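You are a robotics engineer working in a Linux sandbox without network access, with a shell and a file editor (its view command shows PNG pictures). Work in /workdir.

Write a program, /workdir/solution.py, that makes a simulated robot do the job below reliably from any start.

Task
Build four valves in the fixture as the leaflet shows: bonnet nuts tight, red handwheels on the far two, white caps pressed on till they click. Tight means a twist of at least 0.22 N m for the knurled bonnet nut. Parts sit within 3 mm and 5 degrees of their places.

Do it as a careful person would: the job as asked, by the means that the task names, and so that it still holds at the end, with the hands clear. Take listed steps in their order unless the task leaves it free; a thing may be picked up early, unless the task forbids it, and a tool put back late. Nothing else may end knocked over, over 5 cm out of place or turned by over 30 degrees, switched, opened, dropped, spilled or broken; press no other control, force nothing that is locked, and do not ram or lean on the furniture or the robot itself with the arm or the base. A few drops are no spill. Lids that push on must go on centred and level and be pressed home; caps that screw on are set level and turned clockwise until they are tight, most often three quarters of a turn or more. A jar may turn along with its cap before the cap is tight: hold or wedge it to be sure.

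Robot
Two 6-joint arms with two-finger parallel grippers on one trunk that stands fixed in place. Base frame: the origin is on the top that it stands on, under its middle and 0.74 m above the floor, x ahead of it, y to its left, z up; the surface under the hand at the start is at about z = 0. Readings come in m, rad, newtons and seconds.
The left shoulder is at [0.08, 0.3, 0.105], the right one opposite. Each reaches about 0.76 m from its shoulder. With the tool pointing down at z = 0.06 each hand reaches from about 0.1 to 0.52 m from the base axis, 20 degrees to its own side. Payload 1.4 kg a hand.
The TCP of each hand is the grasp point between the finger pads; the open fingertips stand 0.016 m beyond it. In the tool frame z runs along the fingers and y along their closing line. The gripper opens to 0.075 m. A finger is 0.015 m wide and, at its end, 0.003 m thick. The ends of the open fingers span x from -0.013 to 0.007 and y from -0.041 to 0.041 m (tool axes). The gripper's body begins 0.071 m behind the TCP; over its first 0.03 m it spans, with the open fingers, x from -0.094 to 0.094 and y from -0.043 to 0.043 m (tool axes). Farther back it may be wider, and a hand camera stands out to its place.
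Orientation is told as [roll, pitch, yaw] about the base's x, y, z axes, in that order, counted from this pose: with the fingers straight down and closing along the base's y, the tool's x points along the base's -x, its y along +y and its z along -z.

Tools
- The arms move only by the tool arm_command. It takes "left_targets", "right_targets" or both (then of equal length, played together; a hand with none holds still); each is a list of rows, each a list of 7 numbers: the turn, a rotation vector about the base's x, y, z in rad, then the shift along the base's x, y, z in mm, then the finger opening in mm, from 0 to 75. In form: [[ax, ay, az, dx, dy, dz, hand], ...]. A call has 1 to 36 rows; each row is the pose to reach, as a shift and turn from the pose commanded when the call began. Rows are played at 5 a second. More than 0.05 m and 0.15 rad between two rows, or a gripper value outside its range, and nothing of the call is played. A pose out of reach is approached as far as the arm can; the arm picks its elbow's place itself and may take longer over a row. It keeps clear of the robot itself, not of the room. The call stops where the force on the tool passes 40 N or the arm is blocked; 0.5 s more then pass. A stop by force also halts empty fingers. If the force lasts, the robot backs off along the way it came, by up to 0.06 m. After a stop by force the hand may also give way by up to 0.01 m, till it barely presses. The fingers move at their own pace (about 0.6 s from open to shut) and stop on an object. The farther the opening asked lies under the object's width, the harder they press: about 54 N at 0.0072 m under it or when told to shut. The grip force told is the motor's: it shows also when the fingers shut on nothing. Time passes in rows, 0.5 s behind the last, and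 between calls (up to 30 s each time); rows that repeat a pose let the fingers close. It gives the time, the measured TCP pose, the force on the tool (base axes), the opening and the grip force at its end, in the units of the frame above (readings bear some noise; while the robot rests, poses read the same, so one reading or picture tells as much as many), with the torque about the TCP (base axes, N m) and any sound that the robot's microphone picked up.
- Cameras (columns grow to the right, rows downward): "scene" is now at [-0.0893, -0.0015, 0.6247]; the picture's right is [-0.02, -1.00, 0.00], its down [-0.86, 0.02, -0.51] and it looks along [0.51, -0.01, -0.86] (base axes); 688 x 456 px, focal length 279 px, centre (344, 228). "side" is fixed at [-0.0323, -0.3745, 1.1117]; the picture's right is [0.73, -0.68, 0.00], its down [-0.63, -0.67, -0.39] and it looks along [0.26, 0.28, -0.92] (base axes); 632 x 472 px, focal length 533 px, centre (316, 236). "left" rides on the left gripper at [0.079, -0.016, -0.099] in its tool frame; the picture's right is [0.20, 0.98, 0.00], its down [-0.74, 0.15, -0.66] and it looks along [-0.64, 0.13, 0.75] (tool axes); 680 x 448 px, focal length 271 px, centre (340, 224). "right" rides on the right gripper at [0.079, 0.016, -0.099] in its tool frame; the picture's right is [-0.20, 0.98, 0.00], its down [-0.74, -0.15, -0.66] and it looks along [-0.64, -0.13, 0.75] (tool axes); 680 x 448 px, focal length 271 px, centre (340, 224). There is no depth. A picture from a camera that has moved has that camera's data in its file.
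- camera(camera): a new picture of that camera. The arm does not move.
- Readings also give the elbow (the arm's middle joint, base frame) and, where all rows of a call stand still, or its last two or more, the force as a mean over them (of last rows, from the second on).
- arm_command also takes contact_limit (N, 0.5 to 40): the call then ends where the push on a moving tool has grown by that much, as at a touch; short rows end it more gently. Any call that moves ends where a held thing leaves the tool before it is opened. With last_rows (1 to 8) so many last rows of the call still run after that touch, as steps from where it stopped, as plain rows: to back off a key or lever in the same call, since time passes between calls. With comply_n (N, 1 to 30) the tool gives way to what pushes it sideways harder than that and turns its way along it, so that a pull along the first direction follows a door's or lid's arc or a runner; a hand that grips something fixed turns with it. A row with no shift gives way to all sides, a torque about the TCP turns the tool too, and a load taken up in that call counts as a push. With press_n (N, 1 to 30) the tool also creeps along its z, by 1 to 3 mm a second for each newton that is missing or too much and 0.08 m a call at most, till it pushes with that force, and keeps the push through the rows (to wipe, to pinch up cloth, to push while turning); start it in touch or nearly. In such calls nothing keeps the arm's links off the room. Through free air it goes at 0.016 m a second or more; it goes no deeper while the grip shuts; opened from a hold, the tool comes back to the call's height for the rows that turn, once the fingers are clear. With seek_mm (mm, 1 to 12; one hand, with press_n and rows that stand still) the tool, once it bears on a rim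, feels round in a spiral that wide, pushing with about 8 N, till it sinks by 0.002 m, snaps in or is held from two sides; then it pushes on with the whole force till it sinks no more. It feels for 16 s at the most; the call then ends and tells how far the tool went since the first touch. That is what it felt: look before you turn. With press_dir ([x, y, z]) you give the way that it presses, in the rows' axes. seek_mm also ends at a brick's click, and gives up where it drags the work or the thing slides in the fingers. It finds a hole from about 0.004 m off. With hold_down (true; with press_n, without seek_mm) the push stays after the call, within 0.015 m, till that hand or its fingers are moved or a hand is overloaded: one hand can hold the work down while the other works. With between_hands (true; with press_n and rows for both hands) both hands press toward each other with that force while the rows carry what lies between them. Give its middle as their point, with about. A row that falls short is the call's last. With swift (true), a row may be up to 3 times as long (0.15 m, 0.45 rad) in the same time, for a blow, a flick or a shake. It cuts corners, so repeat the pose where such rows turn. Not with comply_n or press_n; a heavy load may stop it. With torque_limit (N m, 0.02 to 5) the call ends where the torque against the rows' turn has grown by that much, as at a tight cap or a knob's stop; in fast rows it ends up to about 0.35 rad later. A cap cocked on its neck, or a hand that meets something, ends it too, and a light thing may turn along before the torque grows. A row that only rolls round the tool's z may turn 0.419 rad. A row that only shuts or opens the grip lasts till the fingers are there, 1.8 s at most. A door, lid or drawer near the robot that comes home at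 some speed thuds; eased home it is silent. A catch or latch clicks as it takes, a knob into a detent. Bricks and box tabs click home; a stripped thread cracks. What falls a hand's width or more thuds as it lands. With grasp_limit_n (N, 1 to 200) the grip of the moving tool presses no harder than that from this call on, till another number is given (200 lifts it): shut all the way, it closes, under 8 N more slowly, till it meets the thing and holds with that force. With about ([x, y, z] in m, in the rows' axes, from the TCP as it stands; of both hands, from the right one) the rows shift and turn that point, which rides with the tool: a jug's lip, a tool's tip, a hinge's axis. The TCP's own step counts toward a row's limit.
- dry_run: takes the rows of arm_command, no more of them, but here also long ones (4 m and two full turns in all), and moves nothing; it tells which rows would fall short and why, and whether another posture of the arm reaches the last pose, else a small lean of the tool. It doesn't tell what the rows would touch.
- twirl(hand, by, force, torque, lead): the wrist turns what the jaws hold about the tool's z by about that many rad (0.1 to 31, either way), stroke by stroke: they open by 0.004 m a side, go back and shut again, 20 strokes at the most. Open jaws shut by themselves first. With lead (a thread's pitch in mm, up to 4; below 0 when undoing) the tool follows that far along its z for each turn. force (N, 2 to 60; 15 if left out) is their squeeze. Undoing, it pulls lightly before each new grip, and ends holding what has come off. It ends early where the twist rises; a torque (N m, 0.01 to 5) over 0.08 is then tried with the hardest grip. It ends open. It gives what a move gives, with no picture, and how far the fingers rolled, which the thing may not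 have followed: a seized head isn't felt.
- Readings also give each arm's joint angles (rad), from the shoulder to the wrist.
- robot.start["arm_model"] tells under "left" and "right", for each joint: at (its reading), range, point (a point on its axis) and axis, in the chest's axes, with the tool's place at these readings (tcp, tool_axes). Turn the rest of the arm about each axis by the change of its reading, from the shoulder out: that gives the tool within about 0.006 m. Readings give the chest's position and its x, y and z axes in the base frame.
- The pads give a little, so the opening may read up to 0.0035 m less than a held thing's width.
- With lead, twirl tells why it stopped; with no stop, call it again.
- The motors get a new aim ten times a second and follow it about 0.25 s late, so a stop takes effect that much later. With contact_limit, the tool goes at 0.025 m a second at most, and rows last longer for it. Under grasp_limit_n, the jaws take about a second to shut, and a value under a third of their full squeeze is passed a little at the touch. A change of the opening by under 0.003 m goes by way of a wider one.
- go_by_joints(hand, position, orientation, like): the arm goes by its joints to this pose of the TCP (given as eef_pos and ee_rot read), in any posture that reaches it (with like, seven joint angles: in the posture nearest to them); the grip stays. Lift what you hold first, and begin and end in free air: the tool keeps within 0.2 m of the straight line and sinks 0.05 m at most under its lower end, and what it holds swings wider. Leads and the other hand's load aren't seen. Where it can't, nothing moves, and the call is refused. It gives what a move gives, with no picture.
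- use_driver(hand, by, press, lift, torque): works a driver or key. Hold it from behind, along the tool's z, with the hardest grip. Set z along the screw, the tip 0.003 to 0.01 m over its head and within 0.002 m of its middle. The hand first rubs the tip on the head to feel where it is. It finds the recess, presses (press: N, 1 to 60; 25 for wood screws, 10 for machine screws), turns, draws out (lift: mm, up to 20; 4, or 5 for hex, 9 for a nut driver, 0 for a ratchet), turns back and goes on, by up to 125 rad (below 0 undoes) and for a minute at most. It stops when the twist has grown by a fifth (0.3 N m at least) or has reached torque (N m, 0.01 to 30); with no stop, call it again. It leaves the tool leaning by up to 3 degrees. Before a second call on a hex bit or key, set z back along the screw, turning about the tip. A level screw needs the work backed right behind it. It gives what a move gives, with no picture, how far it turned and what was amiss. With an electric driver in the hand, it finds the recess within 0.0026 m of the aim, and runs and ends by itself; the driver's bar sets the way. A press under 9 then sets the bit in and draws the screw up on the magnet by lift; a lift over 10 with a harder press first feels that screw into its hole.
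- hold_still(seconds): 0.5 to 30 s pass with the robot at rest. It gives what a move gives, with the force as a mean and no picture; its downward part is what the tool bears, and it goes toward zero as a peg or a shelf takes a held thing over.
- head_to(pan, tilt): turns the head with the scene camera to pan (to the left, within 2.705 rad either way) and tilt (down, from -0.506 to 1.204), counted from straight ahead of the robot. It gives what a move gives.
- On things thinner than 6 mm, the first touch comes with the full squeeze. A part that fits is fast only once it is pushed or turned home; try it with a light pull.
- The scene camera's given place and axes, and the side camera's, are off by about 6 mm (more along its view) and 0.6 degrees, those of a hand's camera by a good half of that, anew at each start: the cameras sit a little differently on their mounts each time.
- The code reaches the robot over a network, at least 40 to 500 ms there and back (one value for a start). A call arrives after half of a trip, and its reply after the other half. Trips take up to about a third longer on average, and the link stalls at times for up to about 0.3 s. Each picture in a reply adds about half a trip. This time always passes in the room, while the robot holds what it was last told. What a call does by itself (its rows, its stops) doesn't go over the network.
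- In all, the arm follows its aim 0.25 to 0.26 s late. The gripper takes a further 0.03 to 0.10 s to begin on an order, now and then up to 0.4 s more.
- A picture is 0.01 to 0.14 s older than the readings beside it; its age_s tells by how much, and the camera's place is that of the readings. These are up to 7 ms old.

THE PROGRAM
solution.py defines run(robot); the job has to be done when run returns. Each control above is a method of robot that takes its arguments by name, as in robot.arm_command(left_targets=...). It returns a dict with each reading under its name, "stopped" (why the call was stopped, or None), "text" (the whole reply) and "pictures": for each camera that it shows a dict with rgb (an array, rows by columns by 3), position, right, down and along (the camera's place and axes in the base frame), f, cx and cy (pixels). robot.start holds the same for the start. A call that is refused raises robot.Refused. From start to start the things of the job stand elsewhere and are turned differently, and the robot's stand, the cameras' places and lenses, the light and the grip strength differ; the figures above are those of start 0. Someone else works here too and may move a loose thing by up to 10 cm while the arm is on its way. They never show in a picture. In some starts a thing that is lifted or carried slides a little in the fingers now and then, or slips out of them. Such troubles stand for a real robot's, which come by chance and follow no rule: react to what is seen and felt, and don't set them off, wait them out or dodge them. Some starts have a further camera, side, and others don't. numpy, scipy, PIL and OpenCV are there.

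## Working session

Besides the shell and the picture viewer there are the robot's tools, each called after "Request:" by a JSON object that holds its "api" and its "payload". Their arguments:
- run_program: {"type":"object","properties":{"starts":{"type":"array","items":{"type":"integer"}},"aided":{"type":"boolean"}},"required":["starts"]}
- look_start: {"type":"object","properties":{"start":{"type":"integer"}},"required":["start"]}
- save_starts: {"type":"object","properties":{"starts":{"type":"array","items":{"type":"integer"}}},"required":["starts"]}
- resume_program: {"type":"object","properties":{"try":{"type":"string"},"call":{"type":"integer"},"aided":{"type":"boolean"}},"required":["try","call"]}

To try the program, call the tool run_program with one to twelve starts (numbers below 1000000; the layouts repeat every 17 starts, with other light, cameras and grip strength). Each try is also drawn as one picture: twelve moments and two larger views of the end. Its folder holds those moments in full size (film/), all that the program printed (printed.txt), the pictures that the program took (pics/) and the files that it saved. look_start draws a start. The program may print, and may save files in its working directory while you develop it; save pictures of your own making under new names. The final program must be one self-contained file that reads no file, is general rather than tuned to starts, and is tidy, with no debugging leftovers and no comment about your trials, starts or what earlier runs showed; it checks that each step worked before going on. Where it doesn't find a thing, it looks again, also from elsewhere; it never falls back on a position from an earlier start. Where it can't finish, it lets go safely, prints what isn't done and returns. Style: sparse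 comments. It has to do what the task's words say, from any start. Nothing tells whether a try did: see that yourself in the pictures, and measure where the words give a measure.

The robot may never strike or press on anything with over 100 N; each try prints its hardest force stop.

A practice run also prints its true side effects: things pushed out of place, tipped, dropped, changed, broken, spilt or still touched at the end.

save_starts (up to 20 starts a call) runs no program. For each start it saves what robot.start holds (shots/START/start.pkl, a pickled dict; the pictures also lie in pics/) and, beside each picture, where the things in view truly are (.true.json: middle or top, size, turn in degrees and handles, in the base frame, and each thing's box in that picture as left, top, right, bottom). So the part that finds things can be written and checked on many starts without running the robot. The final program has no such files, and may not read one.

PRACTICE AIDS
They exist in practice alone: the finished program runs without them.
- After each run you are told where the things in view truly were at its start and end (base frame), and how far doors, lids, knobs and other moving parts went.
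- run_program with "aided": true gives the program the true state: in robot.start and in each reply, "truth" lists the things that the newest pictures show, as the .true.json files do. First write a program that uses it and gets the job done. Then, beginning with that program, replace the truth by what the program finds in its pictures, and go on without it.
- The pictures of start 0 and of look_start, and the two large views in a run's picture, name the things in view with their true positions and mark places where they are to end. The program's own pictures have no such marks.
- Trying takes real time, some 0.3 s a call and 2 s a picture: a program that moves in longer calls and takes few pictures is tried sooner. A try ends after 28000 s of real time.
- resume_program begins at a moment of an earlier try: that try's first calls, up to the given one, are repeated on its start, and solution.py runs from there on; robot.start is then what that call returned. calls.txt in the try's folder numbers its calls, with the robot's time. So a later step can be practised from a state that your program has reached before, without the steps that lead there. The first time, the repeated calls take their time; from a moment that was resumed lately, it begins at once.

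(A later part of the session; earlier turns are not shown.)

```bash
cd /workdir && cat src/d_arm.py src/e_survey.py
```

```text
# ---------------------------------------------------------------- one arm

STIFFNESS = np.array([80, 80, 80, 10, 10, 10])
ERROR_MEAN = np.array([0, -0.015, 0] + [0] * 9)
ERROR_SPREAD = np.array([0.008, 0.01, 0.02, 0.015, 0.015, 0.008] + [0.01] * 3 + [0.06] * 3)


class Trouble(Exception):
    """A step went wrong and has to be tried afresh."""


class NoWay(Trouble):
    """The arm cannot get there, and has not moved."""


def sag(q):
    return np.sin(q @ np.array([[0, 0, 0], [1, 1, 0], [0, 1, 0], [0, 1, 0], [0, 0, 1], [0, 0, 0]])) @ \
        np.array([[0, 0.006, 0, 0, 0, 0], [0, 0, 0, -0.01, 0, 0], [0, 0, 0, 0, -0.008, 0]])


class Arm:
    """Poses are true ones, in the bench's frame. The arm's errors (base pose, joint zeros) are learnt from pictures
    of the fixture."""

    def __init__(self, robot, side):
        self.robot, self.side, self.outward = robot, side, 1 if side == "left" else -1
        self.bench = self.held = None
        self.clicked, self.barred = False, []
        self.read(robot.start)
        self.aim, self.opening = self.reading, min(self.width, 0.075)
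        self.mount = self.told_mount = inv(self.reading) @ View(robot.start["pictures"][side]).T
        self.sightings, self.drift = [], np.eye(4)
        self.use_errors(ERROR_MEAN)
        self.rest = np.array([1.65 * self.outward, 0.2, -0.15, -0.15, 0, 0])

    def read(self, reply):
        self.reply = reply
        for sound in re.findall("snap|click|pop", str(reply.get("heard"))):
            self.clicked = sound != "pop"
        self.reading = pose(Rotation.from_euler("xyz", reply[self.side + "_ee_rot"]).as_matrix() @ DOWN, reply[self.side + "_eef_pos"])
        self.q, self.width = inverse(self.side, self.reading), reply[self.side + "_gripper_width"]

    def use_errors(self, errors):
        self.errors, self.base = errors, moved(np.eye(4), errors[:6], BASES[self.side] * [1, 1, 0] + [0.25, 0, 0])

    def true_poses(self, postures):
        postures = np.asarray(postures)
        T, joints = chain(self.side, postures + self.errors[6:] + sag(postures))
        return self.drift @ self.base @ T, apply(self.drift @ self.base, joints)

    @property
    def T(self):
        return self.true_poses([self.q])[0][0]

    @property
    def other(self):
        return next(arm for arm in self.bench.arms if arm is not self)

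    def joint_places(self, q):
        return self.true_poses([q])[1][0]

    def foot(self):
        return apply(self.base, BASES[self.side]) * [1, 1, 0]

    def load_hulls(self):
        return [apply(self.T, hull) for hull in self.held.hulls()] if self.held else []

    def posture(self, T):
        q = inverse(self.side, inv(self.drift @ self.base) @ np.asarray(T)) - self.errors[6:]
        return q - sag(q - sag(q))

    def learn(self, camera):
        self.sightings.append((self.q, camera @ inv(self.mount)))
        postures, seen = (np.array(column) for column in zip(*self.sightings))

        def misfit(errors):
            self.use_errors(errors)
            T = self.true_poses(postures)[0]
            return np.r_[turn_of(T[:, :3, :3] @ seen[:, :3, :3].transpose(0, 2, 1)).ravel() / 0.004,
                         (T - seen)[:, :3, 3].ravel() / 0.001, (errors - ERROR_MEAN) / ERROR_SPREAD]

        self.drift = np.eye(4)
        self.use_errors(least_squares(misfit, self.errors, x_scale=ERROR_SPREAD, loss="soft_l1", f_scale=2, max_nfev=20).x)

    # ---- seeing

    def look(self):
        """A picture from the hand's camera, taken once the arm has come to rest."""
        for _ in range(4):
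            view = View(self.robot.camera(camera=self.side)["pictures"][self.side])
            reading = view.T @ inv(self.told_mount)
            if np.linalg.norm((reading - self.reading)[:3, 3]) < 0.0009:
                break
            self.reading, self.q = reading, inverse(self.side, reading)
        view.T = self.mount
        view.free = view.without(hand_hulls(self.width), 2)
        view.T = self.T @ self.mount
        return view

    def fit_mount(self):
        """Finds where the camera sits on the hand from the outline of the open fingers."""
        view = View(self.robot.camera(camera=self.side)["pictures"][self.side])
        view.T = np.eye(4)
        rows = open_finger_edges(self.width)
        shifts = grid(1, 0.2, np.diag([0.005, 0.005, 0.014]))
        start, _ = best_shift(view, lambda eye: rows, inv(self.mount), shifts, view.free)
        T, share, _ = fit_edges(view, lambda eye: rows, inv(self.mount), [0.004] * 3 + [0.002, 0.002, 0.005], view.free,
                                start, np.zeros(3))
        return share, inv(T)

    def sight_fixture(self, view, rough=False):
        """The camera's true pose as the fixture's blocks show it, or None."""
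        hulls = [hull for thing in self.bench.mounted() + self.bench.loose for hull in thing.hulls()]
        free = view.without(hulls + self.load_hulls())
        tries = [(np.zeros(3), 0.008)] * (not rough) + [(np.zeros(3), 0.04)] + [(0.06 * s * d, 0.04) for d in np.eye(3) for s in (1, -1)]
        best = (None, 0.5, 0)
        for lean, reach in tries:
            guess = moved(self.bench.fixture, np.r_[lean, 0, 0, 0], view.T[:3, 3])
            start, _ = best_shift(view, block_edges, guess, grid(reach, 0.002), free)
            fit = fit_edges(view, block_edges, self.bench.fixture, np.repeat([0.1, 0.03] if rough else [0.01, 0.003], 3), free,
                            start, self.T[:3, 3], (10, 8, 6) * rough + (4, 3, 2, 1.5, 1.5))
            if fit[1] > best[1] and fit[2] > 35:
                best = fit
            if best[1] > 0.68:
                break
        return None if best[0] is None else self.bench.fixture @ inv(best[0]) @ view.T

    def look_at_fixture(self):
        """A picture whose pose, like the arm's from now on, is set right by the fixture if it shows."""
        view = self.look()
        camera = self.sight_fixture(view)
        dbg("sight", None if camera is None else (apply(camera @ inv(view.T), self.T[:3, 3]) - self.T[:3, 3]) * 1000)  # DEV
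        if camera is not None:
            self.drift, view.T = camera @ inv(view.T) @ self.drift, camera
        return view

    # ---- moving

    def rows(self, path):
        turns, shifts = turn_of(path[:, :3, :3] @ self.aim[:3, :3].T), path[:, :3, 3] - self.aim[:3, 3]
        return np.c_[turns, shifts * 1000, np.full(len(path), self.opening * 1000)]

    def rehearse(self, postures):
        """How many of the postures the robot would get through, as it keeps clear of itself."""
        rows = self.rows(chain(self.side, postures)[0])
        for last, row in zip(rows, rows[1:]):
            axis = unit(row[:3])
            row[:3] += 2 * np.pi * axis * np.round((last - row)[:3] @ axis / (2 * np.pi))
        short = re.search(r"short: row (\d+)", self.robot.dry_run(**{self.side + "_targets": rows.tolist()})["text"])
        return int(short[1]) - 1 if short else len(rows)

    def play(self, postures, opening=None, **options):
        """Sends one row per posture; tells whether all of them ran."""
        self.opening = self.opening if opening is None else min(opening, 0.075)
        path, last = [], self.aim
        for T in chain(self.side, np.asarray(postures))[0]:
            steps = max(np.linalg.norm(T[:3, 3] - last[:3, 3]) / 0.048, np.linalg.norm(turn_of(T[:3, :3] @ last[:3, :3].T)) / 0.145)
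            path += between(last, T, int(steps) + 1)
            last = T
        for k in range(0, len(path), 36):
            rows = self.rows(np.array(path[k:k + 36])).tolist()
            self.read(self.robot.arm_command(**{self.side + "_targets": rows}, **options))
            stopped = self.reply["stopped"] or "out of reach" in self.reply["text"]
            self.aim = self.reading if stopped else path[k:k + 36][-1]
            if self.held and (self.width < 0.002 or "left the tool" in str(stopped)):
                kind, self.held = self.held.kind, None
                raise Trouble(f"the {kind} slipped out of the fingers")
            if stopped:
                return False
        return True

    def aimed(self):
        return self.true_poses([inverse(self.side, self.aim)])[0][0]

    def follow(self, path, opening=None, **options):
        postures = self.posture(path)
        if slack(postures).min() < -0.01:
            raise Trouble("the way is out of reach")
        return self.play(postures, opening, **options)

    def line(self, T, step=0.01, opening=None, **options):
        start = self.aimed()
        return self.follow(between(start, T, int(np.linalg.norm(T[:3, 3] - start[:3, 3]) / step) + 1), opening, **options)

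    def grip(self, opening, **options):
        return self.play([inverse(self.side, self.aim)], opening, **options)

    def settle(self, T, tolerance, point=(0, 0, 0), tries=6):
        """Nudges the command until a point of the tool is where the pose has it, for the joints stick and give."""
        for k in range(tries):
            miss = apply(T, point) - apply(self.T, point)
            if np.linalg.norm(miss * [1, 1, 0.6]) < tolerance:
                return True
            self.follow([pose(p=miss * 0.85) @ self.aimed()])
        return False

    def room(self, postures, width, ignore=()):
        """For each posture the hand's distance from things and from the table, and the arm's from the rest of the robot."""
        T, joints = self.true_poses(postures)
        balls = hand_balls(width, self.mount[:, 3])
        if self.held and not ignore:
            balls = np.vstack([np.pad(apply(self.held.T, self.held.shape.points[::5]), ((0, 0), (0, 1))), balls])
        points, radii = placed(T, balls[:, :3]), balls[:, 3]
        nearest = self.bench.distance(points, ignore) - radii
        for a, b, radius in arm_rods(self.other.joint_places(self.other.rest)) + arm_rods(joints[:, None])[:2] + [self.bench.post()]:
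            nearest = np.minimum(nearest, 3 * (rod_distance(points, a, b) - radius - radii))
        return nearest.min(1), (points[..., 2] - radii).min(1), self.apart(postures, width)

    def apart(self, postures, width):
        """The distance of the hand and the forearm from the rest of the robot, about as its own guard reckons it."""
        T, joints = chain(self.side, np.asarray(postures))
        balls = hand_balls(width, self.mount[:, 3])
        balls = balls[balls[:, 2] < -0.01]
        limb = np.hstack([placed(T, balls[:, :3]), np.linspace(joints[:, 2], joints[:, 3], 5, axis=1)])
        rods = arm_rods(chain(self.other.side, self.other.rest[None])[1]) + arm_rods(joints[:, None])[:1] + [(*POST, 0.028)]
        rods += [(base - [0, 0.07, 0.07], base + [0, 0.07, -0.07], 0.035) for base in BASES.values()]
        return np.min([(rod_distance(limb, a, b) - radius - np.r_[balls[:, 3], [0.06] * 5]).min(1) for a, b, radius in rods], 0)

    def raised(self, q, height, leeway=0.12):
        """A posture near q with the hand at that height: the tool leans, and draws in, as far as needed."""
        T = self.true_poses([q])[0][0]
        if T[2, 3] >= height:
            return q
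        outward, across = rot_z(q[0]).T[:2]
        tries = np.array(sorted(itertools.product(np.arange(0, 0.7, 0.03), np.arange(0, leeway + 0.001, 0.015)),
                                key=lambda t: t[0] + 14 * t[1]))
        postures = self.posture(poses(turn(-tries[:, :1] * across) @ T[:3, :3], [*T[:2, 3], height] - tries[:, 1:] * outward))
        good = slack(postures) > 0.015
        return postures[good.argmax()] if good.any() else q

    def ways(self, start, goal):
        for height in (0.09, 0.12, 0.15, 0.18, 0.21)[bool(self.held):]:
            a, b = self.raised(start, height), self.raised(goal, height)
            yield [start, a, b, goal]
        for shoulder in (0.1, 0.45):
            c, d = (np.array([q[0], shoulder, -0.15 - shoulder, -0.1, 0, q[5]]) for q in (a, b))
            yield from ([start, a, (c + d) / 2, b, goal], [start, a, c, d, b, goal], [start, a, c * 0.7, d * 0.7, b, goal])
        low = [self.raised(q, 0.09) for q in (start, goal)]
        for k, change in enumerate(np.random.default_rng(0).normal(0, [0.3, 0.2, 0.2, 0.1, 0.1, 0.7], (60, 2, 6))):
            yield [start, low[0], *np.clip([a, b] + change * (1 + k % 3) / 2, LOW + 0.05, HIGH - 0.05), low[1], goal]

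    def clear_ways(self, goal, width):
        """Ways over and around things to a posture, in fine steps: those with room to spare, then the narrow ones."""
        narrow = []
        for way in self.ways(inverse(self.side, self.aim), goal):
            fine = np.vstack([np.linspace(p, q, 2 + int(np.abs(p - q).max() / 0.03)) for p, q in zip(way, way[1:])])
            room = (np.transpose(self.room(fine, width)) * [1, 1, 0.6]).min(1)
            T = chain(self.side, fine)[0]
            ends = [room[k] + 0.25 * np.linalg.norm(T[:, :3, 3] - T[k, :3, 3], axis=1) - 0.004 for k in (0, -1)]
            spare = (room - np.minimum(np.minimum(*ends), 0.018)).min()
            if spare >= 0:
                yield fine
            elif room.min() > min(room[0] - 0.002, room[-1] - 0.002, 0.005):
                narrow.append((spare, fine))
        yield from (fine for _, fine in sorted(narrow, key=lambda way: -way[0]))

    def paced(self, fine):
        T = chain(self.side, fine)[0]
        shifts = np.linalg.norm(np.diff(T[:, :3, 3], axis=0), axis=1)
        turns = np.linalg.norm(turn_of(T[1:, :3, :3] @ T[:-1, :3, :3].transpose(0, 2, 1)), axis=1)
        stride = 0.018 if self.held else 0.04
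        rows = np.r_[0, np.cumsum(np.max([shifts / stride, turns / 0.14, np.abs(np.diff(fine, axis=0)).max(1) / 0.2], 0) + 1e-9)]
        ticks = np.r_[np.arange(0.5, rows[-1] - 1.3, 1), np.maximum(rows[-1] - [1.0, 0.45, 0.12, 0], 0)]
        return np.transpose([np.interp(ticks, rows, angles) for angles in fine.T])

    def travel(self, goal, opening=None, then=None):
        """Goes to a posture, provided that the arm can also go on from there to the next one."""
        if slack(goal) < -0.01:
            raise NoWay("the place is out of reach")
        onward = np.linspace(goal, goal if then is None else then, 4)
        for fine in itertools.islice(self.clear_ways(goal, max(self.width, opening or 0)), 10):
            way = self.paced(fine)
            trial = np.vstack([way[::1 + len(way) // 32], onward])
            count = self.rehearse(trial) if self.room(trial, self.width)[2].min() < 0.085 else len(trial)
            if count == len(trial):
                if not self.play(way, opening):
                    raise Trouble("the arm was stopped on its way")
                return
            if count >= len(trial) - 6:
                break
        self.barred.append(onward[-1])
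        raise NoWay("no clear way")

    def above(self, tool, height):
        """The pose that much higher; where the robot's own body is close, it is reached along the fingers."""
        upward, backward = lifted(tool, height), tool @ pose(p=UP * height / min(tool[2, 2], -0.5))
        apart = self.apart(self.posture([upward, backward]), self.width)
        return backward if apart[0] + 0.002 < min(apart[1], 0.035) else upward

    def hover(self, tool, height, opening=None, leeway=0.12, back=0.0):
        """Goes to a height over a tool pose, or over a point so far behind it."""
        behind = tool @ pose(p=-UP * back)
        low, high = self.posture([tool, lifted(self.above(behind, 0.05), -0.05)])
        if slack(low) < 0:
            raise NoWay("the place is out of reach")
        self.travel(self.raised(high if slack(high) > 0.02 else low, height, leeway), opening, low)

    def rise(self, height):
        below = self.posture(lifted(self.above(self.aimed(), height), -height))
        goal = self.true_poses([self.raised(below, self.T[2, 3] + height)])[0][0]
        if not (self.line(goal, 0.012) or self.line(goal, 0.006)):
            raise Trouble("the hand is caught")

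    def yielding(self, force, point):
        """How far the joints give under a force at a point of the tool."""
        T = self.true_poses(self.q + np.eye(7, 6) * 1e-5)[0]
        places = T[:, :3, :3] @ point + T[:, :3, 3]
        return (places[:6] - places[6]) @ force / 1e-5 / STIFFNESS

    def parked(self):
        return np.abs(self.q - self.rest).max() < 0.1

    def park(self):
        if not self.parked():
            self.travel(self.rest)


# ---------------------------------------------------------------- first look round


def blocks_in_view(arm, T):
    """For tool poses, how many of the fixture's blocks the hand's camera sees beside the fingers."""
    cameras = T @ arm.mount
    local = np.einsum("nji,nbj->nbi", cameras[:, :3, :3], apply(arm.bench.fixture, BLOCKS.mean(1)) - cameras[:, None, :3, 3])
    u, v = np.abs(local[..., 0] / local[..., 2]), local[..., 1] / local[..., 2]
    return ((local[..., 2] > 0) & (u < 1.15) & (v > -0.76) & (v < np.minimum(u - 0.35, 0.3))).sum(1)


def lookout(bearing, reach=0.0, roll=0.0):
    """A posture with the hand high over the bench."""
    return np.array([bearing, reach - 0.2, 0.32 - 1.3 * reach, -0.2, 0, roll])


def head_view(robot, pan, tilt):
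    robot.head_to(pan=float(pan), tilt=tilt)
    return View(robot.camera(camera="scene")["pictures"]["scene"])


def open_bench(robot, arms):
    """Swings both arms aside, high over the parts, and finds the fixture and the leaflet with the head's camera."""
    for arm in arms:
        up, high, aside = arm.raised(arm.q, 0.15), lookout(arm.q[0]), lookout(arm.rest[0] / 2)
        arm.play(np.vstack([np.linspace(arm.q, up, 3)[1:], np.linspace(up, high, 7)[1:]]), 0.075)
        fits = [arm.fit_mount()]
        for q in (aside, arm.rest):
            arm.play(np.linspace(arm.q, q, 8)[1:])
            if max(fit[0] for fit in fits) < 0.85:
                fits.append(arm.fit_mount())
        arm.mount = max(fits, key=lambda fit: fit[0])[1]
    for pan in (0, 0.6, -0.6):
        view = head_view(robot, pan, 0.95)
        fixture, score = find_pattern(view, np.log(view.soft.min(2) + 15), BLOCKS, 5)
        if score > 0.5:
            break
    else:
        raise Trouble("the fixture is not in sight")
    view = head_view(robot, np.arctan2(fixture[1, 3], fixture[0, 3] + 0.3), 0.85)
    start, _ = best_shift(view, block_edges, fixture, grid(0.012, 0.002), view.free)
    bench = Bench(fit_edges(view, block_edges, start, [1e-5, 1e-5, 0.03, 0.01, 0.01, 1e-6], view.free, reaches=(1.5, 1.5))[0])
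    bench.arms = arms
    for arm in arms:
        arm.bench = bench
    bench.note_leaflet(view)
    bench.note_rack(view)
    bench.note(view)
    return bench


def look_round(robot, bench):
    for pan in (-0.6, 0.6, 0):
        bench.note(head_view(robot, pan, 1.15))


def visit(arm, q, opening=None):
    """Goes to a posture for a look, if there is room; tells whether it did."""
    if np.min(arm.room([q], arm.width)) > 0.025:
        with contextlib.suppress(NoWay):
            arm.travel(q, opening)
            return True
    return False


def calibrate(arm):
    """Shows the fixture to the hand's camera in postures that differ as much as may be, and learns the arm's errors."""
    low, high = [-2, -0.3, -0.9, -0.5, -0.3, -1.7], [2, 0.8, 0.5, -0.1, 0.3, 1.7]
    postures = np.random.default_rng(1).uniform(low, high, (6000, 6))
    T = arm.true_poses(postures)[0]
    distance = gap((T @ arm.mount)[:, :3, 3], arm.bench.fixture[:3, 3])
    good = (T[:, 2, 3] > 0.125) & (T[:, 2, 3] < 0.21) & (T[:, 2, 2] < -0.9) & (T[:, 0, 3] > 0.12)
    good &= blocks_in_view(arm, T) >= 11
    postures = postures[good][np.argsort(distance[good])[:150]]
    postures = postures[np.min(arm.room(postures, 0.075), 0) > 0.045]
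    chosen = [postures[0]]
    while len(chosen) < 10:
        apart = np.linalg.norm((postures[:, None] - np.array(chosen)) * [2, 1, 1, 2, 2, 1], axis=2).min(1)
        chosen.append(postures[apart.argmax()])
    for q in sorted(chosen[:6], key=lambda q: -arm.outward * (q[0] + q[5])) + chosen[6:]:
        if len(arm.sightings) == 6:
            break
        camera = arm.sight_fixture(arm.look(), rough=True) if visit(arm, q, 0.01) else None
        if camera is not None:
            arm.learn(camera)
    if len(arm.sightings) < 3:
        raise Trouble(f"the {arm.side} hand's camera does not find the fixture")


def sweep(arm, reach=0.0, roll=1.3):
    """Looks over one arm's side of the bench with its hand's camera."""
    for bearing in np.linspace(-1.25, 1.7, 7):
        if visit(arm, lookout(arm.outward * bearing, reach, -arm.outward * roll), 0.01):
            arm.bench.note(arm.look())
    arm.park()


def look_near(arm, place):
    """Looks at a place from high up and from two sides."""
    base = BASES[arm.side]
    bearing = np.clip(heading(place - base) * arm.outward, -1.25, 2) * arm.outward
    for roll in (1.3, -1.3):
        if visit(arm, lookout(bearing, np.clip(4 * (gap(place, base) - 0.28), 0, 0.8), roll)):
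            arm.bench.note(arm.look())
```

```bash
cd /workdir && cat src/f_plan.py
```

```text
# ---------------------------------------------------------------- choosing grasps and moves

PAD, PAD_END, FINGERTIP = np.array([[-0.002, 0, 0.008], [0.0005, 0, 0.012], [0, 0, 0.016]])
LEANS = turn(np.arange(-8, 11)[:, None] * np.pi / 32 * np.array([0, -1, 0]))
SEATS = {"body": 0.0266, "spindle": 0.0433, "nut": 0.063, "red wheel": 0.0832, "blue wheel": 0.0832, "cap": 0.0965}
ENTRIES = {"body": 0.013, "spindle": 0.0215, "nut": 0.010, "red wheel": 0.024, "blue wheel": 0.024, "cap": 0.011}
PATIENCE = 9
TIP = SEATS["spindle"] + SHAPES["spindle"].top


def seat_of(bench, kind, nest):
    return bench.fixture @ pose(p=[*NESTS[nest], SEATS[kind]])


def span(thing):
    return thing.shape.width + 0.018


def grip_point(thing, grip, approach):
    """Where the pads go for one of a part's grips, coming along the given directions."""
    axis, place, _ = grip
    if thing.upright:
        point = apply(thing.T, axis * place)
        return np.r_[point[:2], max(point[2], 0.013)]
    point = apply(thing.T, UP * 0.0075 if thing.shape.hollow else axis * place)
    return point + approach * max(0.0125 - point[2], 0) / approach[..., 2:]


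def grip_of(shape, hold):
    return min(shape.grips, key=lambda grip: np.linalg.norm(grip[0] * grip[1] - apply(hold, PAD)))


def hold_costs(arm, tools, width, rise, ignore, extra=0.0, limit=None):
    """What speaks against each tool pose; infinite where it, or the way up from it, is blocked or out of reach. With a limit,
    only so many of the likeliest are examined."""
    low, high = arm.posture(tools), arm.posture(lifted(tools, rise))
    reach, costs = np.minimum(slack(low), slack(high)), np.full(len(tools), np.inf)
    rough = extra + ((tools[:, 2, 0] + 0.19) / 0.25) ** 2 + low[:, 5] ** 2 / 8 + 0.04 / np.maximum(reach, 1e-4)
    balls = hand_balls(width, arm.mount[:, 3])
    height = (tools[:, 2, :3] @ balls[:, :3].T - balls[:, 3]).min(1) + tools[:, 2, 3]
    good = (reach > 0.025) & (np.abs(tools[:, 2, 1]) < 0.3) & (height > 0) & np.isfinite(rough)
    for q in arm.barred:
        good &= np.abs((low - q) * [2, 2, 2, 1, 1, 0.5]).max(1) > 0.15
    good = np.flatnonzero(good)[np.argsort(rough[good])[:limit]]
    if len(good):
        room, _, apart = arm.room(low[good], width, ignore)
        room = np.minimum(room, arm.room(high[good], width, ignore)[0])
        cost = rough[good] + 0.015 / np.maximum(room, 1e-4) + (np.maximum(0.045 - apart, 0) / 0.004) ** 2
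        costs[good] = np.where((room > 0.002) & (apart > 0.006), cost, np.inf)
    return costs


def fingers_free(shape, holds, width):
    """Whether, in each hold, nothing wider than the gripped place comes between the fingers."""
    x, y, z = np.einsum("npi,nij->jnp", shape.points - holds[:, None, :3, 3], holds[:, :3, :3])
    return ~((np.abs(y) > width / 2 + 0.002) & (z < 0.018) & (x < 0.009) & (x > 0.81 * z - 0.021)).any(1)


def grasps(arm, thing):
    """Ways to take a loose part, cheapest first: costs, and holds (tool poses in the part's frame)."""
    tools, extra = [], []
    cramped = gap(list(BASES.values()), thing.middle).min() < 0.13
    for (k, grip), pad in itertools.product(enumerate(thing.shape.grips[:1 if thing.upright else None]), [PAD, PAD_END][:1 + cramped]):
        axis = thing.T[:3, :3] @ grip[0]
        yaws = rot_z(heading(thing.T[:, 1])) @ YAWS if abs(axis[2]) > 0.93 else rot_z(heading(axis)) @ YAWS[::12]
        R = (yaws[:, None] @ LEANS @ DOWN).reshape(-1, 3, 3)
        tools.append(poses(R, grip_point(thing, grip, R[:, :, 2]) - R @ pad))
        cost = 0.1 * (1 - R[:, :, 1] @ arm.T[:3, 1]) + (R[:, :, 1] @ axis / 0.1) ** 2 + 5 * (k > 0) + 9 * (pad is PAD_END)
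        extra.append(np.where(thing.upright or fingers_free(thing.shape, inv(thing.T) @ tools[-1], grip[2]), cost, np.inf))
    tools = np.vstack(tools)
    costs = hold_costs(arm, tools, span(thing), 0.012, [thing], np.hstack(extra))
    order = np.argsort(costs)[:np.isfinite(costs).sum()]
    if thing.shape.round:
        order = order[np.sort(np.unique(np.round(thing.T[:3, 2] @ tools[order, :3, :3] / 0.07), axis=0, return_index=True)[1])]
    return costs[order], inv(thing.T) @ tools[order]


def into_nest(arm, thing, costs, holds, nest):
    """The cheapest move that brings a part into a nest: cost, hold, the part's final pose, nest."""
    ends = seat_of(arm.bench, thing.kind, nest) @ poses(YAWS if thing.shape.round else YAWS[:1], (0, 0, 0))
    tools = (ends @ holds[:, None]).reshape(-1, 4, 4)
    extra = np.where(np.abs(tools[:, 2, 0] + 0.2) < 0.27, np.repeat(costs, len(ends)) / 2, np.inf)
    total = 2 * hold_costs(arm, tools, span(thing) - 0.006, ENTRIES[thing.kind] + 0.005, [thing] + arm.bench.built[nest], extra)
    k = total.argmin()
    return total[k], holds[k // len(ends)], ends[k % len(ends)], nest


def stages(thing, hold):
    """Orientations in which a part may be let go, with their costs: upright or so nearly that it tips upright, a stage nearer
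    to that, or as it lies."""
    if thing.upright:
        return [(np.eye(3), 0)]
    shape, side = thing.shape, heading(hold[:, 2])
    sole = shape.points[shape.points[:, 2] < shape.foot + 0.0012]
    tipping = np.arctan2((sole @ rot_z(side))[:, 0].max(), shape.middle[2] - shape.foot)
    found = [(tipped(share * tipping, side), cost) for share, cost in ((0, 0), (0.25, 4), (0.5, 10), (0.65, 16), (0.8, 26))]
    if shape.hollow and tilt_of(thing.T) > 2:
        found += [(tipped(tilt, side), cost) for tilt, cost in ((1.57, 40), (1.68, 46))]
    return found + [(thing.T[:3, :3], 100)]


def free_spots(arm, thing, taker, count):
    """Places on the table, with their costs, that this arm and the one based at the taker reach easily."""
    spots = grid(0.56, 0.02) + [0.3, 0, 0.01]
    spots = spots[np.abs(spots[:, 0] - 0.28) < 0.21]
    room = arm.bench.distance(spots, [thing]) - thing.shape.radius
    costs = sum(((gap(spots, base) - 0.3) / 0.12) ** 2 for base in (taker, BASES[arm.side])) + 0.08 / np.maximum(room, 1e-4)
    costs += (np.maximum(np.abs(spots[:, 1]) - 0.3, 0) / 0.1) ** 2 + (np.maximum(0.12 - spots[:, 0], 0) / 0.02) ** 2
    costs[(room < 0.015) | (gap(spots, taker) > 0.46)] = np.inf
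    for _ in range(count):
        spot, cost = spots[costs.argmin()], costs.min()
        costs[gap(spots, spot) < 0.05] = np.inf
        if np.isfinite(cost):
            yield spot, cost


def righting_costs(arm, thing, spot):
    """For each of the yaws, the cost of taking a part that lies at the spot from its top end, as is needed to stand it up."""
    shape, leans = thing.shape, rot_y(0.72) @ YAWS[::12] @ DOWN
    R = rot_z(heading(thing.T[:, 2])) @ leans
    free = fingers_free(shape, inv(thing.T) @ poses(R, grip_point(thing, shape.grips[0], R[:, :, 2]) - R @ PAD), shape.width)
    R = (YAWS[:, None] @ leans).reshape(-1, 3, 3)
    costs = hold_costs(arm, poses(R, spot + UP * 0.003 - R @ PAD), span(thing), 0.012, [thing])
    costs = (costs.reshape(-1, 2) + 30 * ~free).min(1)
    return np.max([np.roll(costs, k) for k in (-1, 0, 1)], 0)


def relay(arm, thing, costs, holds, nest):
    """The cheapest move to a place on the table from which a part can be taken on toward the nest, as a list of one or none."""
    shape, goal, moves = thing.shape, seat_of(arm.bench, thing.kind, nest), []
    taker = min(BASES.values(), key=lambda base: gap(base, goal[:3, 3])) if thing.upright else BASES[arm.side]
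    ways = [(cost + extra, hold, R) for cost, hold in zip(costs[:120], holds) for R, extra in stages(thing, hold) if R[2] @ hold[:3, 2] < -0.45]
    if not ways:
        return []
    costs, holds, R = (np.repeat(column, len(YAWS), 0) for column in zip(*ways))
    R = np.tile(YAWS, (len(ways), 1, 1)) @ R
    ends = poses(R, np.c_[-(R @ shape.middle)[:, :2], np.repeat([-(shape.points @ way[2][2]).min() for way in ways], len(YAWS))])
    yaws, tops = (np.arctan2(R[:, 1, k], R[:, 0, k]) for k in (0, 2))
    for spot, cost in free_spots(arm, thing, taker, 5 if thing.upright else 14):
        easiest = heading(spot - taker) - heading(goal[:3, 3] - taker) + heading(goal[:, 0])
        onward = np.arccos(np.cos(yaws - easiest)) * (not shape.round)
        if not thing.upright:
            lying = np.minimum(righting_costs(arm, thing, spot), 60)[np.round(tops / np.radians(15)).astype(int)]
            onward = np.where(R[:, 2, 2] < 0.78, lying, onward)
        there = pose(p=spot * [1, 1, 0]) @ ends
        total = hold_costs(arm, there @ holds, span(thing), 0.012, [thing], costs + onward + cost, 400)
        k = total.argmin()
        if np.isfinite(total[k]):
            moves.append((20 + total[k] + 10 * gap(BASES[arm.side], arm.bench.fixture[:3, 3]), holds[k], there[k], None))
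    return sorted(moves, key=lambda move: move[0])[:1]


def plan_with(arm, thing, nests):
    """Moves, cheapest first: into each nest that the arm can serve, else to a better place on the table."""
    costs, holds = grasps(arm, thing)
    moves = [into_nest(arm, thing, costs, holds, nest) for nest in nests if len(holds) and thing.upright]
    return sorted((move for move in moves if np.isfinite(move[0])), key=lambda move: move[0]) or relay(arm, thing, costs, holds, nests[0])


def best_push(arm, thing):
    """A push with shut fingers that gets a part out of a cramped place: cost, first and last tool pose."""
    R = (YAWS[::2, None, None] @ LEANS[::3, None] @ turn(np.outer([-0.28, 0, 0.28], [1, 0, 0])) @ DOWN).reshape(-1, 3, 3)
    centre, pushes = apply(thing.T, UP * min(thing.shape.grip, 0.02)) * [1, 1, 0] + 0.007 * UP, [(np.inf, None, None)]
    for way in YAWS[::2, :, 0]:
        track = centre + np.outer([0.02, 0.04, 0.06], way)
        if arm.bench.distance(track, [thing]).min() > thing.shape.radius:
            back = ((apply(thing.T, thing.shape.points) - centre) @ way).min() - 0.014
            ends = [poses(R, centre + way * (back + length) - R @ FINGERTIP) for length in (0, 0.07)]
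            costs = sum(hold_costs(arm, tools, 0.0, 0.03, [thing]) for tools in ends)
            costs += ((gap([*BASES.values(), POST[0]], track[-1]).min() - 0.3) / 0.025) ** 2
            pushes.append((costs.min(), *(tools[costs.argmin()] for tools in ends)))
    return min(pushes, key=lambda push: push[0])


def choose(bench, kind, nests):
    """The arm and the part to go for next: one that goes straight into few nests comes first."""
    things = [thing for thing in bench.loose if thing.kind == kind and thing.failures < PATIENCE]
    things.sort(key=lambda thing: thing.failures / 4 - thing.merit)
    options = []
    for thing in things[:len(nests) + 2]:
        plans = [(plan_with(arm, thing, nests), arm) for arm in bench.arms]
        served = {move[3] for moves, _ in plans for move in moves} - {None}
        doubt = 15 * thing.failures + 40 * (things.index(thing) >= len(nests))
        options += [(moves[0][0] + 3 * len(served) + doubt + arm.parked(), arm, thing) for moves, arm in plans if moves]
    options = options or [(best_push(arm, thing)[0], arm, thing) for thing in things[:len(nests)] for arm in bench.arms]
    return min([(np.inf, None, None)] + options, key=lambda option: option[0])[1:]
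```

```bash
cd /workdir && cat src/g_job.py
```

```text
# ---------------------------------------------------------------- handling parts

HOVER, PITCH, TIGHT_NUT, TWIST = 0.095, 0.0015, 0.0567, 0.4


def confirm(arm, thing):
    """Looks whether a loose part is still there, and notes where exactly. A pose that fits two pictures is kept."""
    before, view = Thing(thing.kind, thing.T), arm.look()
    place = thing.middle  # DEV
    seen = arm.bench.note(view, thing.middle)
    if thing in arm.bench.loose and not (thing in seen and thing.kind == before.kind and abs(thing.T[:, 2] @ before.T[:, 2]) > 0.95):
        T, share = sharpen(view, before.shape, before.T, view.free, 0.005)
        if share > max(0.6, sharpen(view, thing.shape, thing.T, view.free)[1] * (thing in seen)):
            thing.kind, thing.shape, thing.T, seen = before.kind, before.shape, T, [thing]
            thing.check_side(view, view.free)
    dbg("hover", before.kind, thing in seen, thing.kind, place * 1000, (thing.middle - place) * 1000, thing.merit, "tilt", np.degrees(tilt_of(thing.T)))  # DEV
    snap(view, seen, "hover")  # DEV
    return thing in seen and thing.kind == before.kind


def approach(arm, thing, plan):
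    """Brings the hand over a loose part until its camera confirms it. The plan gives a tool pose and what else was
    chosen; its latest result is handed on."""
    looks = 0
    for _ in range(25):
        tool, *rest = plan()
        if tool is None:
            break
        before = arm.T
        with contextlib.suppress(NoWay):
            arm.hover(tool, max(HOVER, thing.middle[2] + 0.05), span(thing), back=0.04 * (not thing.upright))
            if looks > 2 or (looks and gap(arm.T[:3, 3], before[:3, 3]) < 0.025):
                return tool, *rest
            looks += 1
            if not confirm(arm, thing):
                thing.merit, thing.failures = thing.merit - 0.3, thing.failures + 1
                raise Trouble("the part is not where it was seen")
    raise NoWay(f"no way to get at the {thing.kind}")


def push_free(arm, thing):
    first, last = approach(arm, thing, lambda: best_push(arm, thing)[1:])
    arm.grip(0.002)
    arm.line(lifted(first, 0.008))
    arm.settle(first, 0.002, FINGERTIP, 3)
    arm.line(pose(p=(last - first)[:3, 3]) @ arm.aimed(), 0.005)
    thing.T, thing.merit = pose(p=0.8 * (last - first)[:3, 3]) @ thing.T, 0.0
    arm.rise(0.07)
    look_near(arm, thing.middle)


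def pick(arm, thing, hold):
    tool, lean = thing.T @ hold, 0.007 if abs(thing.T[2, 2]) > 0.93 else 0.03
    grip = axis, place, width = grip_of(thing.shape, hold)
    pad = apply(inv(tool), grip_point(thing, grip, tool[:3, 2]))
    arm.line(arm.above(tool, 0.012), 0.015)
    view = arm.look()
    T, share = sharpen(view, thing.shape, thing.T, view.free, 0.003, lean)
    dbg("close look", (T - thing.T)[:3, 3] * 1000, apply(T, thing.shape.points)[:, 2].min() * 1000, share)  # DEV
    snap(view, [Thing(thing.kind, T)], "close")  # DEV
    if share > 0.35:
        thing.T = T
    elif thing.upright:
        raise Trouble(f"the {thing.kind} is not between the fingers")
    if (thing.kind == "body" or (share > 0.5 and not thing.sure)) and thing.check_side(view, view.free):
        raise Trouble(f"the {thing.kind} faces another way")
    thing.T = arm.bench.grounded(view, thing)
    tool[:3, 3] += grip_point(thing, grip, tool[:3, 2]) - apply(tool, pad)
    arm.line(pose(p=tool[:3, 3] - arm.T[:3, 3]) @ arm.aimed())
    arm.settle(tool, 0.0015, PAD, 3)
    arm.grip(0)
    dbg("grip", arm.width * 1000, (arm.T - tool)[:3, 3] * 1000, arm.q)  # DEV
    if not 0.92 * width - 0.0012 < arm.width < 1.1 * width + 0.002:
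        raise Trouble(f"the fingers did not close on the {thing.kind}")
    view = arm.look()
    across, point, axis = arm.T[:3, 1], apply(thing.T, axis * place), thing.T[:3, :3] @ axis
    thing.T = moved(thing.T, np.r_[np.cross(across, axis) * (across @ axis), -across * apply(inv(arm.T), point)[1]], point)
    T, share = sharpen(view, thing.shape, thing.T, view.free, 0.0015, lean)
    dbg("held", (T - thing.T)[:3, 3] * 1000, apply(T, thing.shape.points)[:, 2].min() * 1000, tilt_of(T), share)  # DEV
    if share > 0.4:
        thing.T = arm.bench.grounded(view, Thing(thing.kind, T))
    snap(view, [thing], "held")  # DEV
    arm.bench.loose.remove(thing)
    thing.origin, thing.T, arm.held = thing.T, inv(arm.T) @ thing.T, thing
    arm.rise(0.03)


def check_hold(arm, view):
    """Follows the held part if it has slid in the fingers. A cap shows too little of itself to tell a swing."""
    thing, T, axes = arm.held, arm.T @ arm.held.T, arm.T[:3, :3]
    firm = refit(view, thing.shape, T, [0.005, 0.01, 0.01, 0.0005, 0.0004, 0.0005], view.free, axes)
    swings, spread = ((0,), 0.01) if thing.kind == "cap" else ((0, -0.12, 0.12, -0.25, 0.25), 0.06)
    slid = max((refit(view, thing.shape, moved(T, np.r_[swing * axes[:, 1], 0, 0, 0], apply(arm.T, PAD)),
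                      [0.01, spread, 0.03, 0.002, 0.0004, 0.004], view.free, axes) for swing in swings), key=lambda fit: fit[1])
    T, share, _ = slid if slid[1] > max(0.55, firm[1] + 0.2) else firm
    dbg("hold", firm[1], slid[1], "SLID" * (T is slid[0]), (inv(arm.T) @ T - thing.T)[:3, 3] * 1000, turn_of((inv(arm.T) @ T @ inv(thing.T))[:3, :3]))  # DEV
    snap(view, [Thing(thing.kind, T)] + arm.bench.mounted(), "hold")  # DEV
    thing.T = inv(arm.T) @ T
    return share


def holding(arm, end):
    """The tool pose that gives the held part this pose."""
    return end @ inv(arm.held.T)


def release(arm):
    thing, arm.held = arm.held, None
    thing.T = arm.T @ thing.T
    arm.play([arm.q], thing.shape.width + 0.012)
    return thing


def set_down(arm, end):
    thing = arm.held
    arm.hover(holding(arm, end), HOVER)
    view, middle = arm.look(), apply(end, thing.shape.middle)
    check_hold(arm, view)
    arm.bench.note(view, middle)
    if arm.bench.distance(middle[None])[0] < thing.shape.radius + 0.005:
        raise NoWay("the place is taken")
    tool = holding(arm, end)
    arm.line(lifted(tool, 0.006), 0.012)
    sink(arm, tool[2, 3] - 0.006, 0.005)
    arm.bench.loose.append(release(arm))
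    R = turn(unit(np.cross(end[:3, 2], UP)) * tilt_of(end) * (end[2, 2] > 0.78)) @ end[:3, :3]
    thing.T, thing.eye, thing.sure = thing.shape.resting(R, thing.middle), thing.middle + UP, abs(R[2, 2]) < 0.5
    arm.rise(0.045)


def sink(arm, level, push):
    """Lowers the tool to a level, or until it stands still with the command leading it by the push. Gives its pose before
    the last step."""
    lag = np.clip(arm.T[2, 3] - arm.aimed()[2, 3], -0.012, 0.002)
    for k in range(12):
        before = arm.T
        arm.line(lifted(arm.aimed(), before[2, 3] - lag - push - arm.aimed()[2, 3]), 0.004)
        dbg("sink", (arm.T[2, 3] - level) * 1000, (arm.T - before)[:3, 3] * 1000, arm.reply[arm.side + "_ft_force"])  # DEV
        if not level < arm.T[2, 3] < before[2, 3] - 0.0012:
            break
    return before if k else arm.T


def fit_mounted(arm, view, kind, nest, play, height=None):
    """The pose of a part in a nest, with the share of its edges that fit; play is its spread sideways and up."""
    seat = lifted(seat_of(arm.bench, kind, nest), (height or SEATS[kind]) - SEATS[kind])
    before = [thing for stack in arm.bench.built for thing in stack
              if gap(thing.middle, view.T[:3, 3]) < gap(seat[:3, 3], view.T[:3, 3]) - 0.02]
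    hulls = [hull for thing in before for hull in thing.hulls()]
    free = view.without(hulls + arm.load_hulls(), 2)

    def edges(eye):
        rows = SHAPES[kind].edges(eye)
        for thing in arm.bench.built[nest]:
            if thing.kind != kind:
                T = inv(thing.T) @ seat
                rows = rows[~thing.shape.hides(apply(T, rows[:, :3]), apply(T, eye))]
        return rows

    spread = np.array([0.005, 0.005, 0.02, play[0], play[0], play[1]])
    start, _ = best_shift(view, edges, seat, grid(1.5, 0.5, np.diag(spread[3:])), free)
    T, share, count = fit_edges(view, edges, seat, spread, free, start, reaches=(3, 2, 1.5, 1.5))
    dbg("mounted", kind, nest, (T - seat)[:3, 3] * 1000, tilt_of(T), share, count)  # DEV
    snap(view, [Thing(kind, T)], "mounted")  # DEV
    return T, share * min(1, count / 20)


def align(arm, tool, foot, tolerance):
    """Nudges the held part's foot to where the tool pose has it; the height matters less."""
    for _ in range(4):
        miss = apply(tool, foot) - apply(arm.T, foot)
        if np.linalg.norm(miss * [1, 1, 0.2]) < tolerance:
            return
        arm.follow([pose(p=0.85 * miss) @ arm.aimed()])


def insert(arm, end, nest):
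    """Lowers the held part into or onto its seat. Where it meets a rim instead, it tries the likeliest place left."""
    thing, entry = arm.held, ENTRIES[arm.held.kind]
    over = max(entry, TIP - SEATS["nut"] if thing.kind == "nut" else 0)
    arm.hover(holding(arm, end), holding(arm, end)[2, 3] + over + 0.014, leeway=0)
    view = arm.look_at_fixture()
    if check_hold(arm, view) < 0.25:
        raise Trouble(f"the {thing.kind} has turned in the fingers")
    for below in arm.bench.built[nest][1::2] or arm.bench.built[nest]:
        guide, share = fit_mounted(arm, view, below.kind, nest, (0.001, 0.0002))
        if share > 0.45:
            end = pose(end[:3, :3], [*apply(guide, UP * below.shape.grip)[:2], end[2, 3]])
            break
    if over > entry:
        high = arm.true_poses([arm.raised(arm.posture(holding(arm, end)), holding(arm, end)[2, 3] + over - 0.008, 0)])[0][0]
        arm.line(high)
        align(arm, high, thing.T[:3, 3], 0.0015)
    tool, foot = holding(arm, end), thing.T[:3, 3]
    arm.line(pose(p=(arm.aimed() - arm.T)[:3, 3] * [1, 1, 0]) @ lifted(tool, entry + 0.004), 0.006)
    offsets, swerve = grid(0.005, 0.00025), np.zeros(3)
    chance = (1 + (gap(offsets @ rot_z(heading(tool[:, 0])) / [0.0017, 0.0013, 1], (0, 0))) ** 2) ** -2
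    for k in range(30):
        aim = offsets[cv2.GaussianBlur(chance.reshape(41, 41), (0, 0), 2).argmax()]
        align(arm, pose(p=aim - swerve) @ lifted(tool, entry + 0.003), foot, 0.0007)
        above, start = arm.aimed(), apply(arm.T, foot)
        dbg("aligned", k, aim * 1000, (start - end[:3, 3]) * 1000)  # DEV
        touch = apply(sink(arm, tool[2, 3] - 0.008, 0.008), foot)
        dbg("sunk", (apply(arm.T, foot) - end[:3, 3]) * 1000, (touch - end[:3, 3]) * 1000)  # DEV
        if apply(arm.T, foot)[2] - end[2, 3] < (0.008 if thing.kind == "body" else 0.005):
            return
        chance *= 1 - 0.9 * np.exp(-(gap(offsets, touch - end[:3, 3]) / 0.001) ** 4)
        swerve += ((touch - start) * [1, 1, 0] - swerve) / min(k + 2, 4)
        arm.line(lifted(above, 0.001), 0.005)
    raise Trouble(f"the {thing.kind} does not go into its seat")


def press_home(arm):
    """Pushes the held cap straight down, harder each time, until it clicks."""
    foot, start = arm.held.T[:3, 3], inverse(arm.side, arm.aim)
    place = apply(arm.T, foot)
    for force in (3, 6, 10, 14, 18):
        if not arm.clicked and gap(apply(arm.T, foot), place) < 0.003:
            arm.play([start + arm.yielding(-UP * force * share, foot) for share in (0.8, 1)])
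            dbg("press", force, (apply(arm.T, foot) - place) * 1000, arm.clicked)  # DEV
    if not arm.clicked:
        raise Trouble("the cap does not click")


def stroke_turns(arm, nest):
    """Tool orientations of the longest clockwise stroke about a nest's axis."""
    centre, best = seat_of(arm.bench, "nut", nest)[:3, 3] + UP * 0.006, []
    yaws = turn((heading(centre - BASES[arm.side]) - np.arange(-16, 17) * 0.14)[:, None] * UP)
    for lean in (0.1, 0.05, 0.15, 0, 0.2, 0.25, 0.3, 0.35, 0.4, 0.45, 0.5):
        R = yaws @ rot_y(-lean) @ DOWN
        good = np.isfinite(hold_costs(arm, poses(R, centre - R @ PAD), 0.05, 0.008, arm.bench.built[nest]))
        for run in np.split(np.arange(len(R)), np.flatnonzero(~good)):
            best = R[run[1:]] if len(run) - 1 > 1.1 * len(best) else best
    return best


def twist(arm):
    return arm.reply[arm.side + "_torque"][2]


def regrip(arm, stroke, index, lags):
    """Swings the open fingers round a nut to one pose of the stroke and shuts them there."""
    here = (stroke[:, :3, 1] @ arm.T[:3, 1]).argmax()
    way = np.linspace(here, index, abs(here - index) + 1).astype(int)
    arm.follow(pose(p=-np.mean(lags, 0)) @ stroke[way], 0.05)
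    lags.append((arm.T - arm.aimed())[:3, 3])
    arm.settle(stroke[index], 0.0013, PAD, 2)
    arm.grip(0)
    if abs(arm.width - SHAPES["nut"].width) > 0.004:
        raise Trouble("the fingers did not close on the nut")


def tighten(arm, centre, idle):
    """Turns the gripped nut on slowly; tells whether the twist, less that of free turning, reached its mark."""
    start = lifted(arm.aimed(), -0.008)
    for angle in np.arange(1, 11) * 0.05:
        arm.follow([moved(start, np.r_[0, 0, -angle, 0, 0, 0], centre)] * 2)
        dbg("tighten", angle, twist(arm), idle, (apply(arm.T, PAD) - centre) * 1000, arm.q[5])  # DEV
        if twist(arm) - idle > TWIST:
            return True
    return False


def screw_down(arm, nest):
    """Turns a nut stroke by stroke until the twist rises, then takes a fresh grip and tightens it."""
    nut, R = arm.bench.built[nest][-1], stroke_turns(arm, nest)
    if len(R) < 6:
        raise Trouble("no room to turn the nut")
    centre, middle = nut.T[:3, 3] + UP * 0.0095, len(R) // 2 - 2
    start = pose(R[middle], centre - R[middle] @ PAD)
    arm.hover(start, TIP + 0.02, 0.05, 0)
    arm.look_at_fixture()
    arm.line(start)
    lags, idle, turned, free = [(arm.T - arm.aimed())[:3, 3]], [], 0.0, True
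    if nut.failures:
        # It may have started cocked: back it off first.
        stroke = poses(R, centre - R @ PAD)
        regrip(arm, stroke, len(R) - 1, lags)
        arm.follow(pose(p=-np.mean(lags, 0)) @ stroke[::-1])
        arm.play([arm.q], 0.05)
    while not nut.fast:
        if turned > 60:
            raise Trouble("the nut does not get tight")
        stroke = poses(R, centre - R @ PAD)
        regrip(arm, stroke, 0 if free else middle, lags)
        start = arm.T
        if free:
            free = arm.follow(pose(p=-np.mean(lags, 0) - UP * 0.005) @ stroke, torque_limit=0.15)
            idle += [twist(arm)] * free
        else:
            nut.fast, free = tighten(arm, centre, np.median(idle or [0.2])), True
        angle = (heading(start[:, 1]) - heading(arm.T[:, 1]) + 0.5) % (2 * np.pi) - 0.5
        nut.T[2, 3] = max(TIGHT_NUT, nut.T[2, 3] - angle * PITCH / 2 / np.pi)
        turned, centre = turned + max(angle, 1), nut.T[:3, 3] + UP * 0.0095
        dbg("stroke", len(R), turned, free, arm.width * 1000, (apply(arm.T, PAD) - centre) * 1000, twist(arm))  # DEV
        arm.play([arm.q], 0.05)
```

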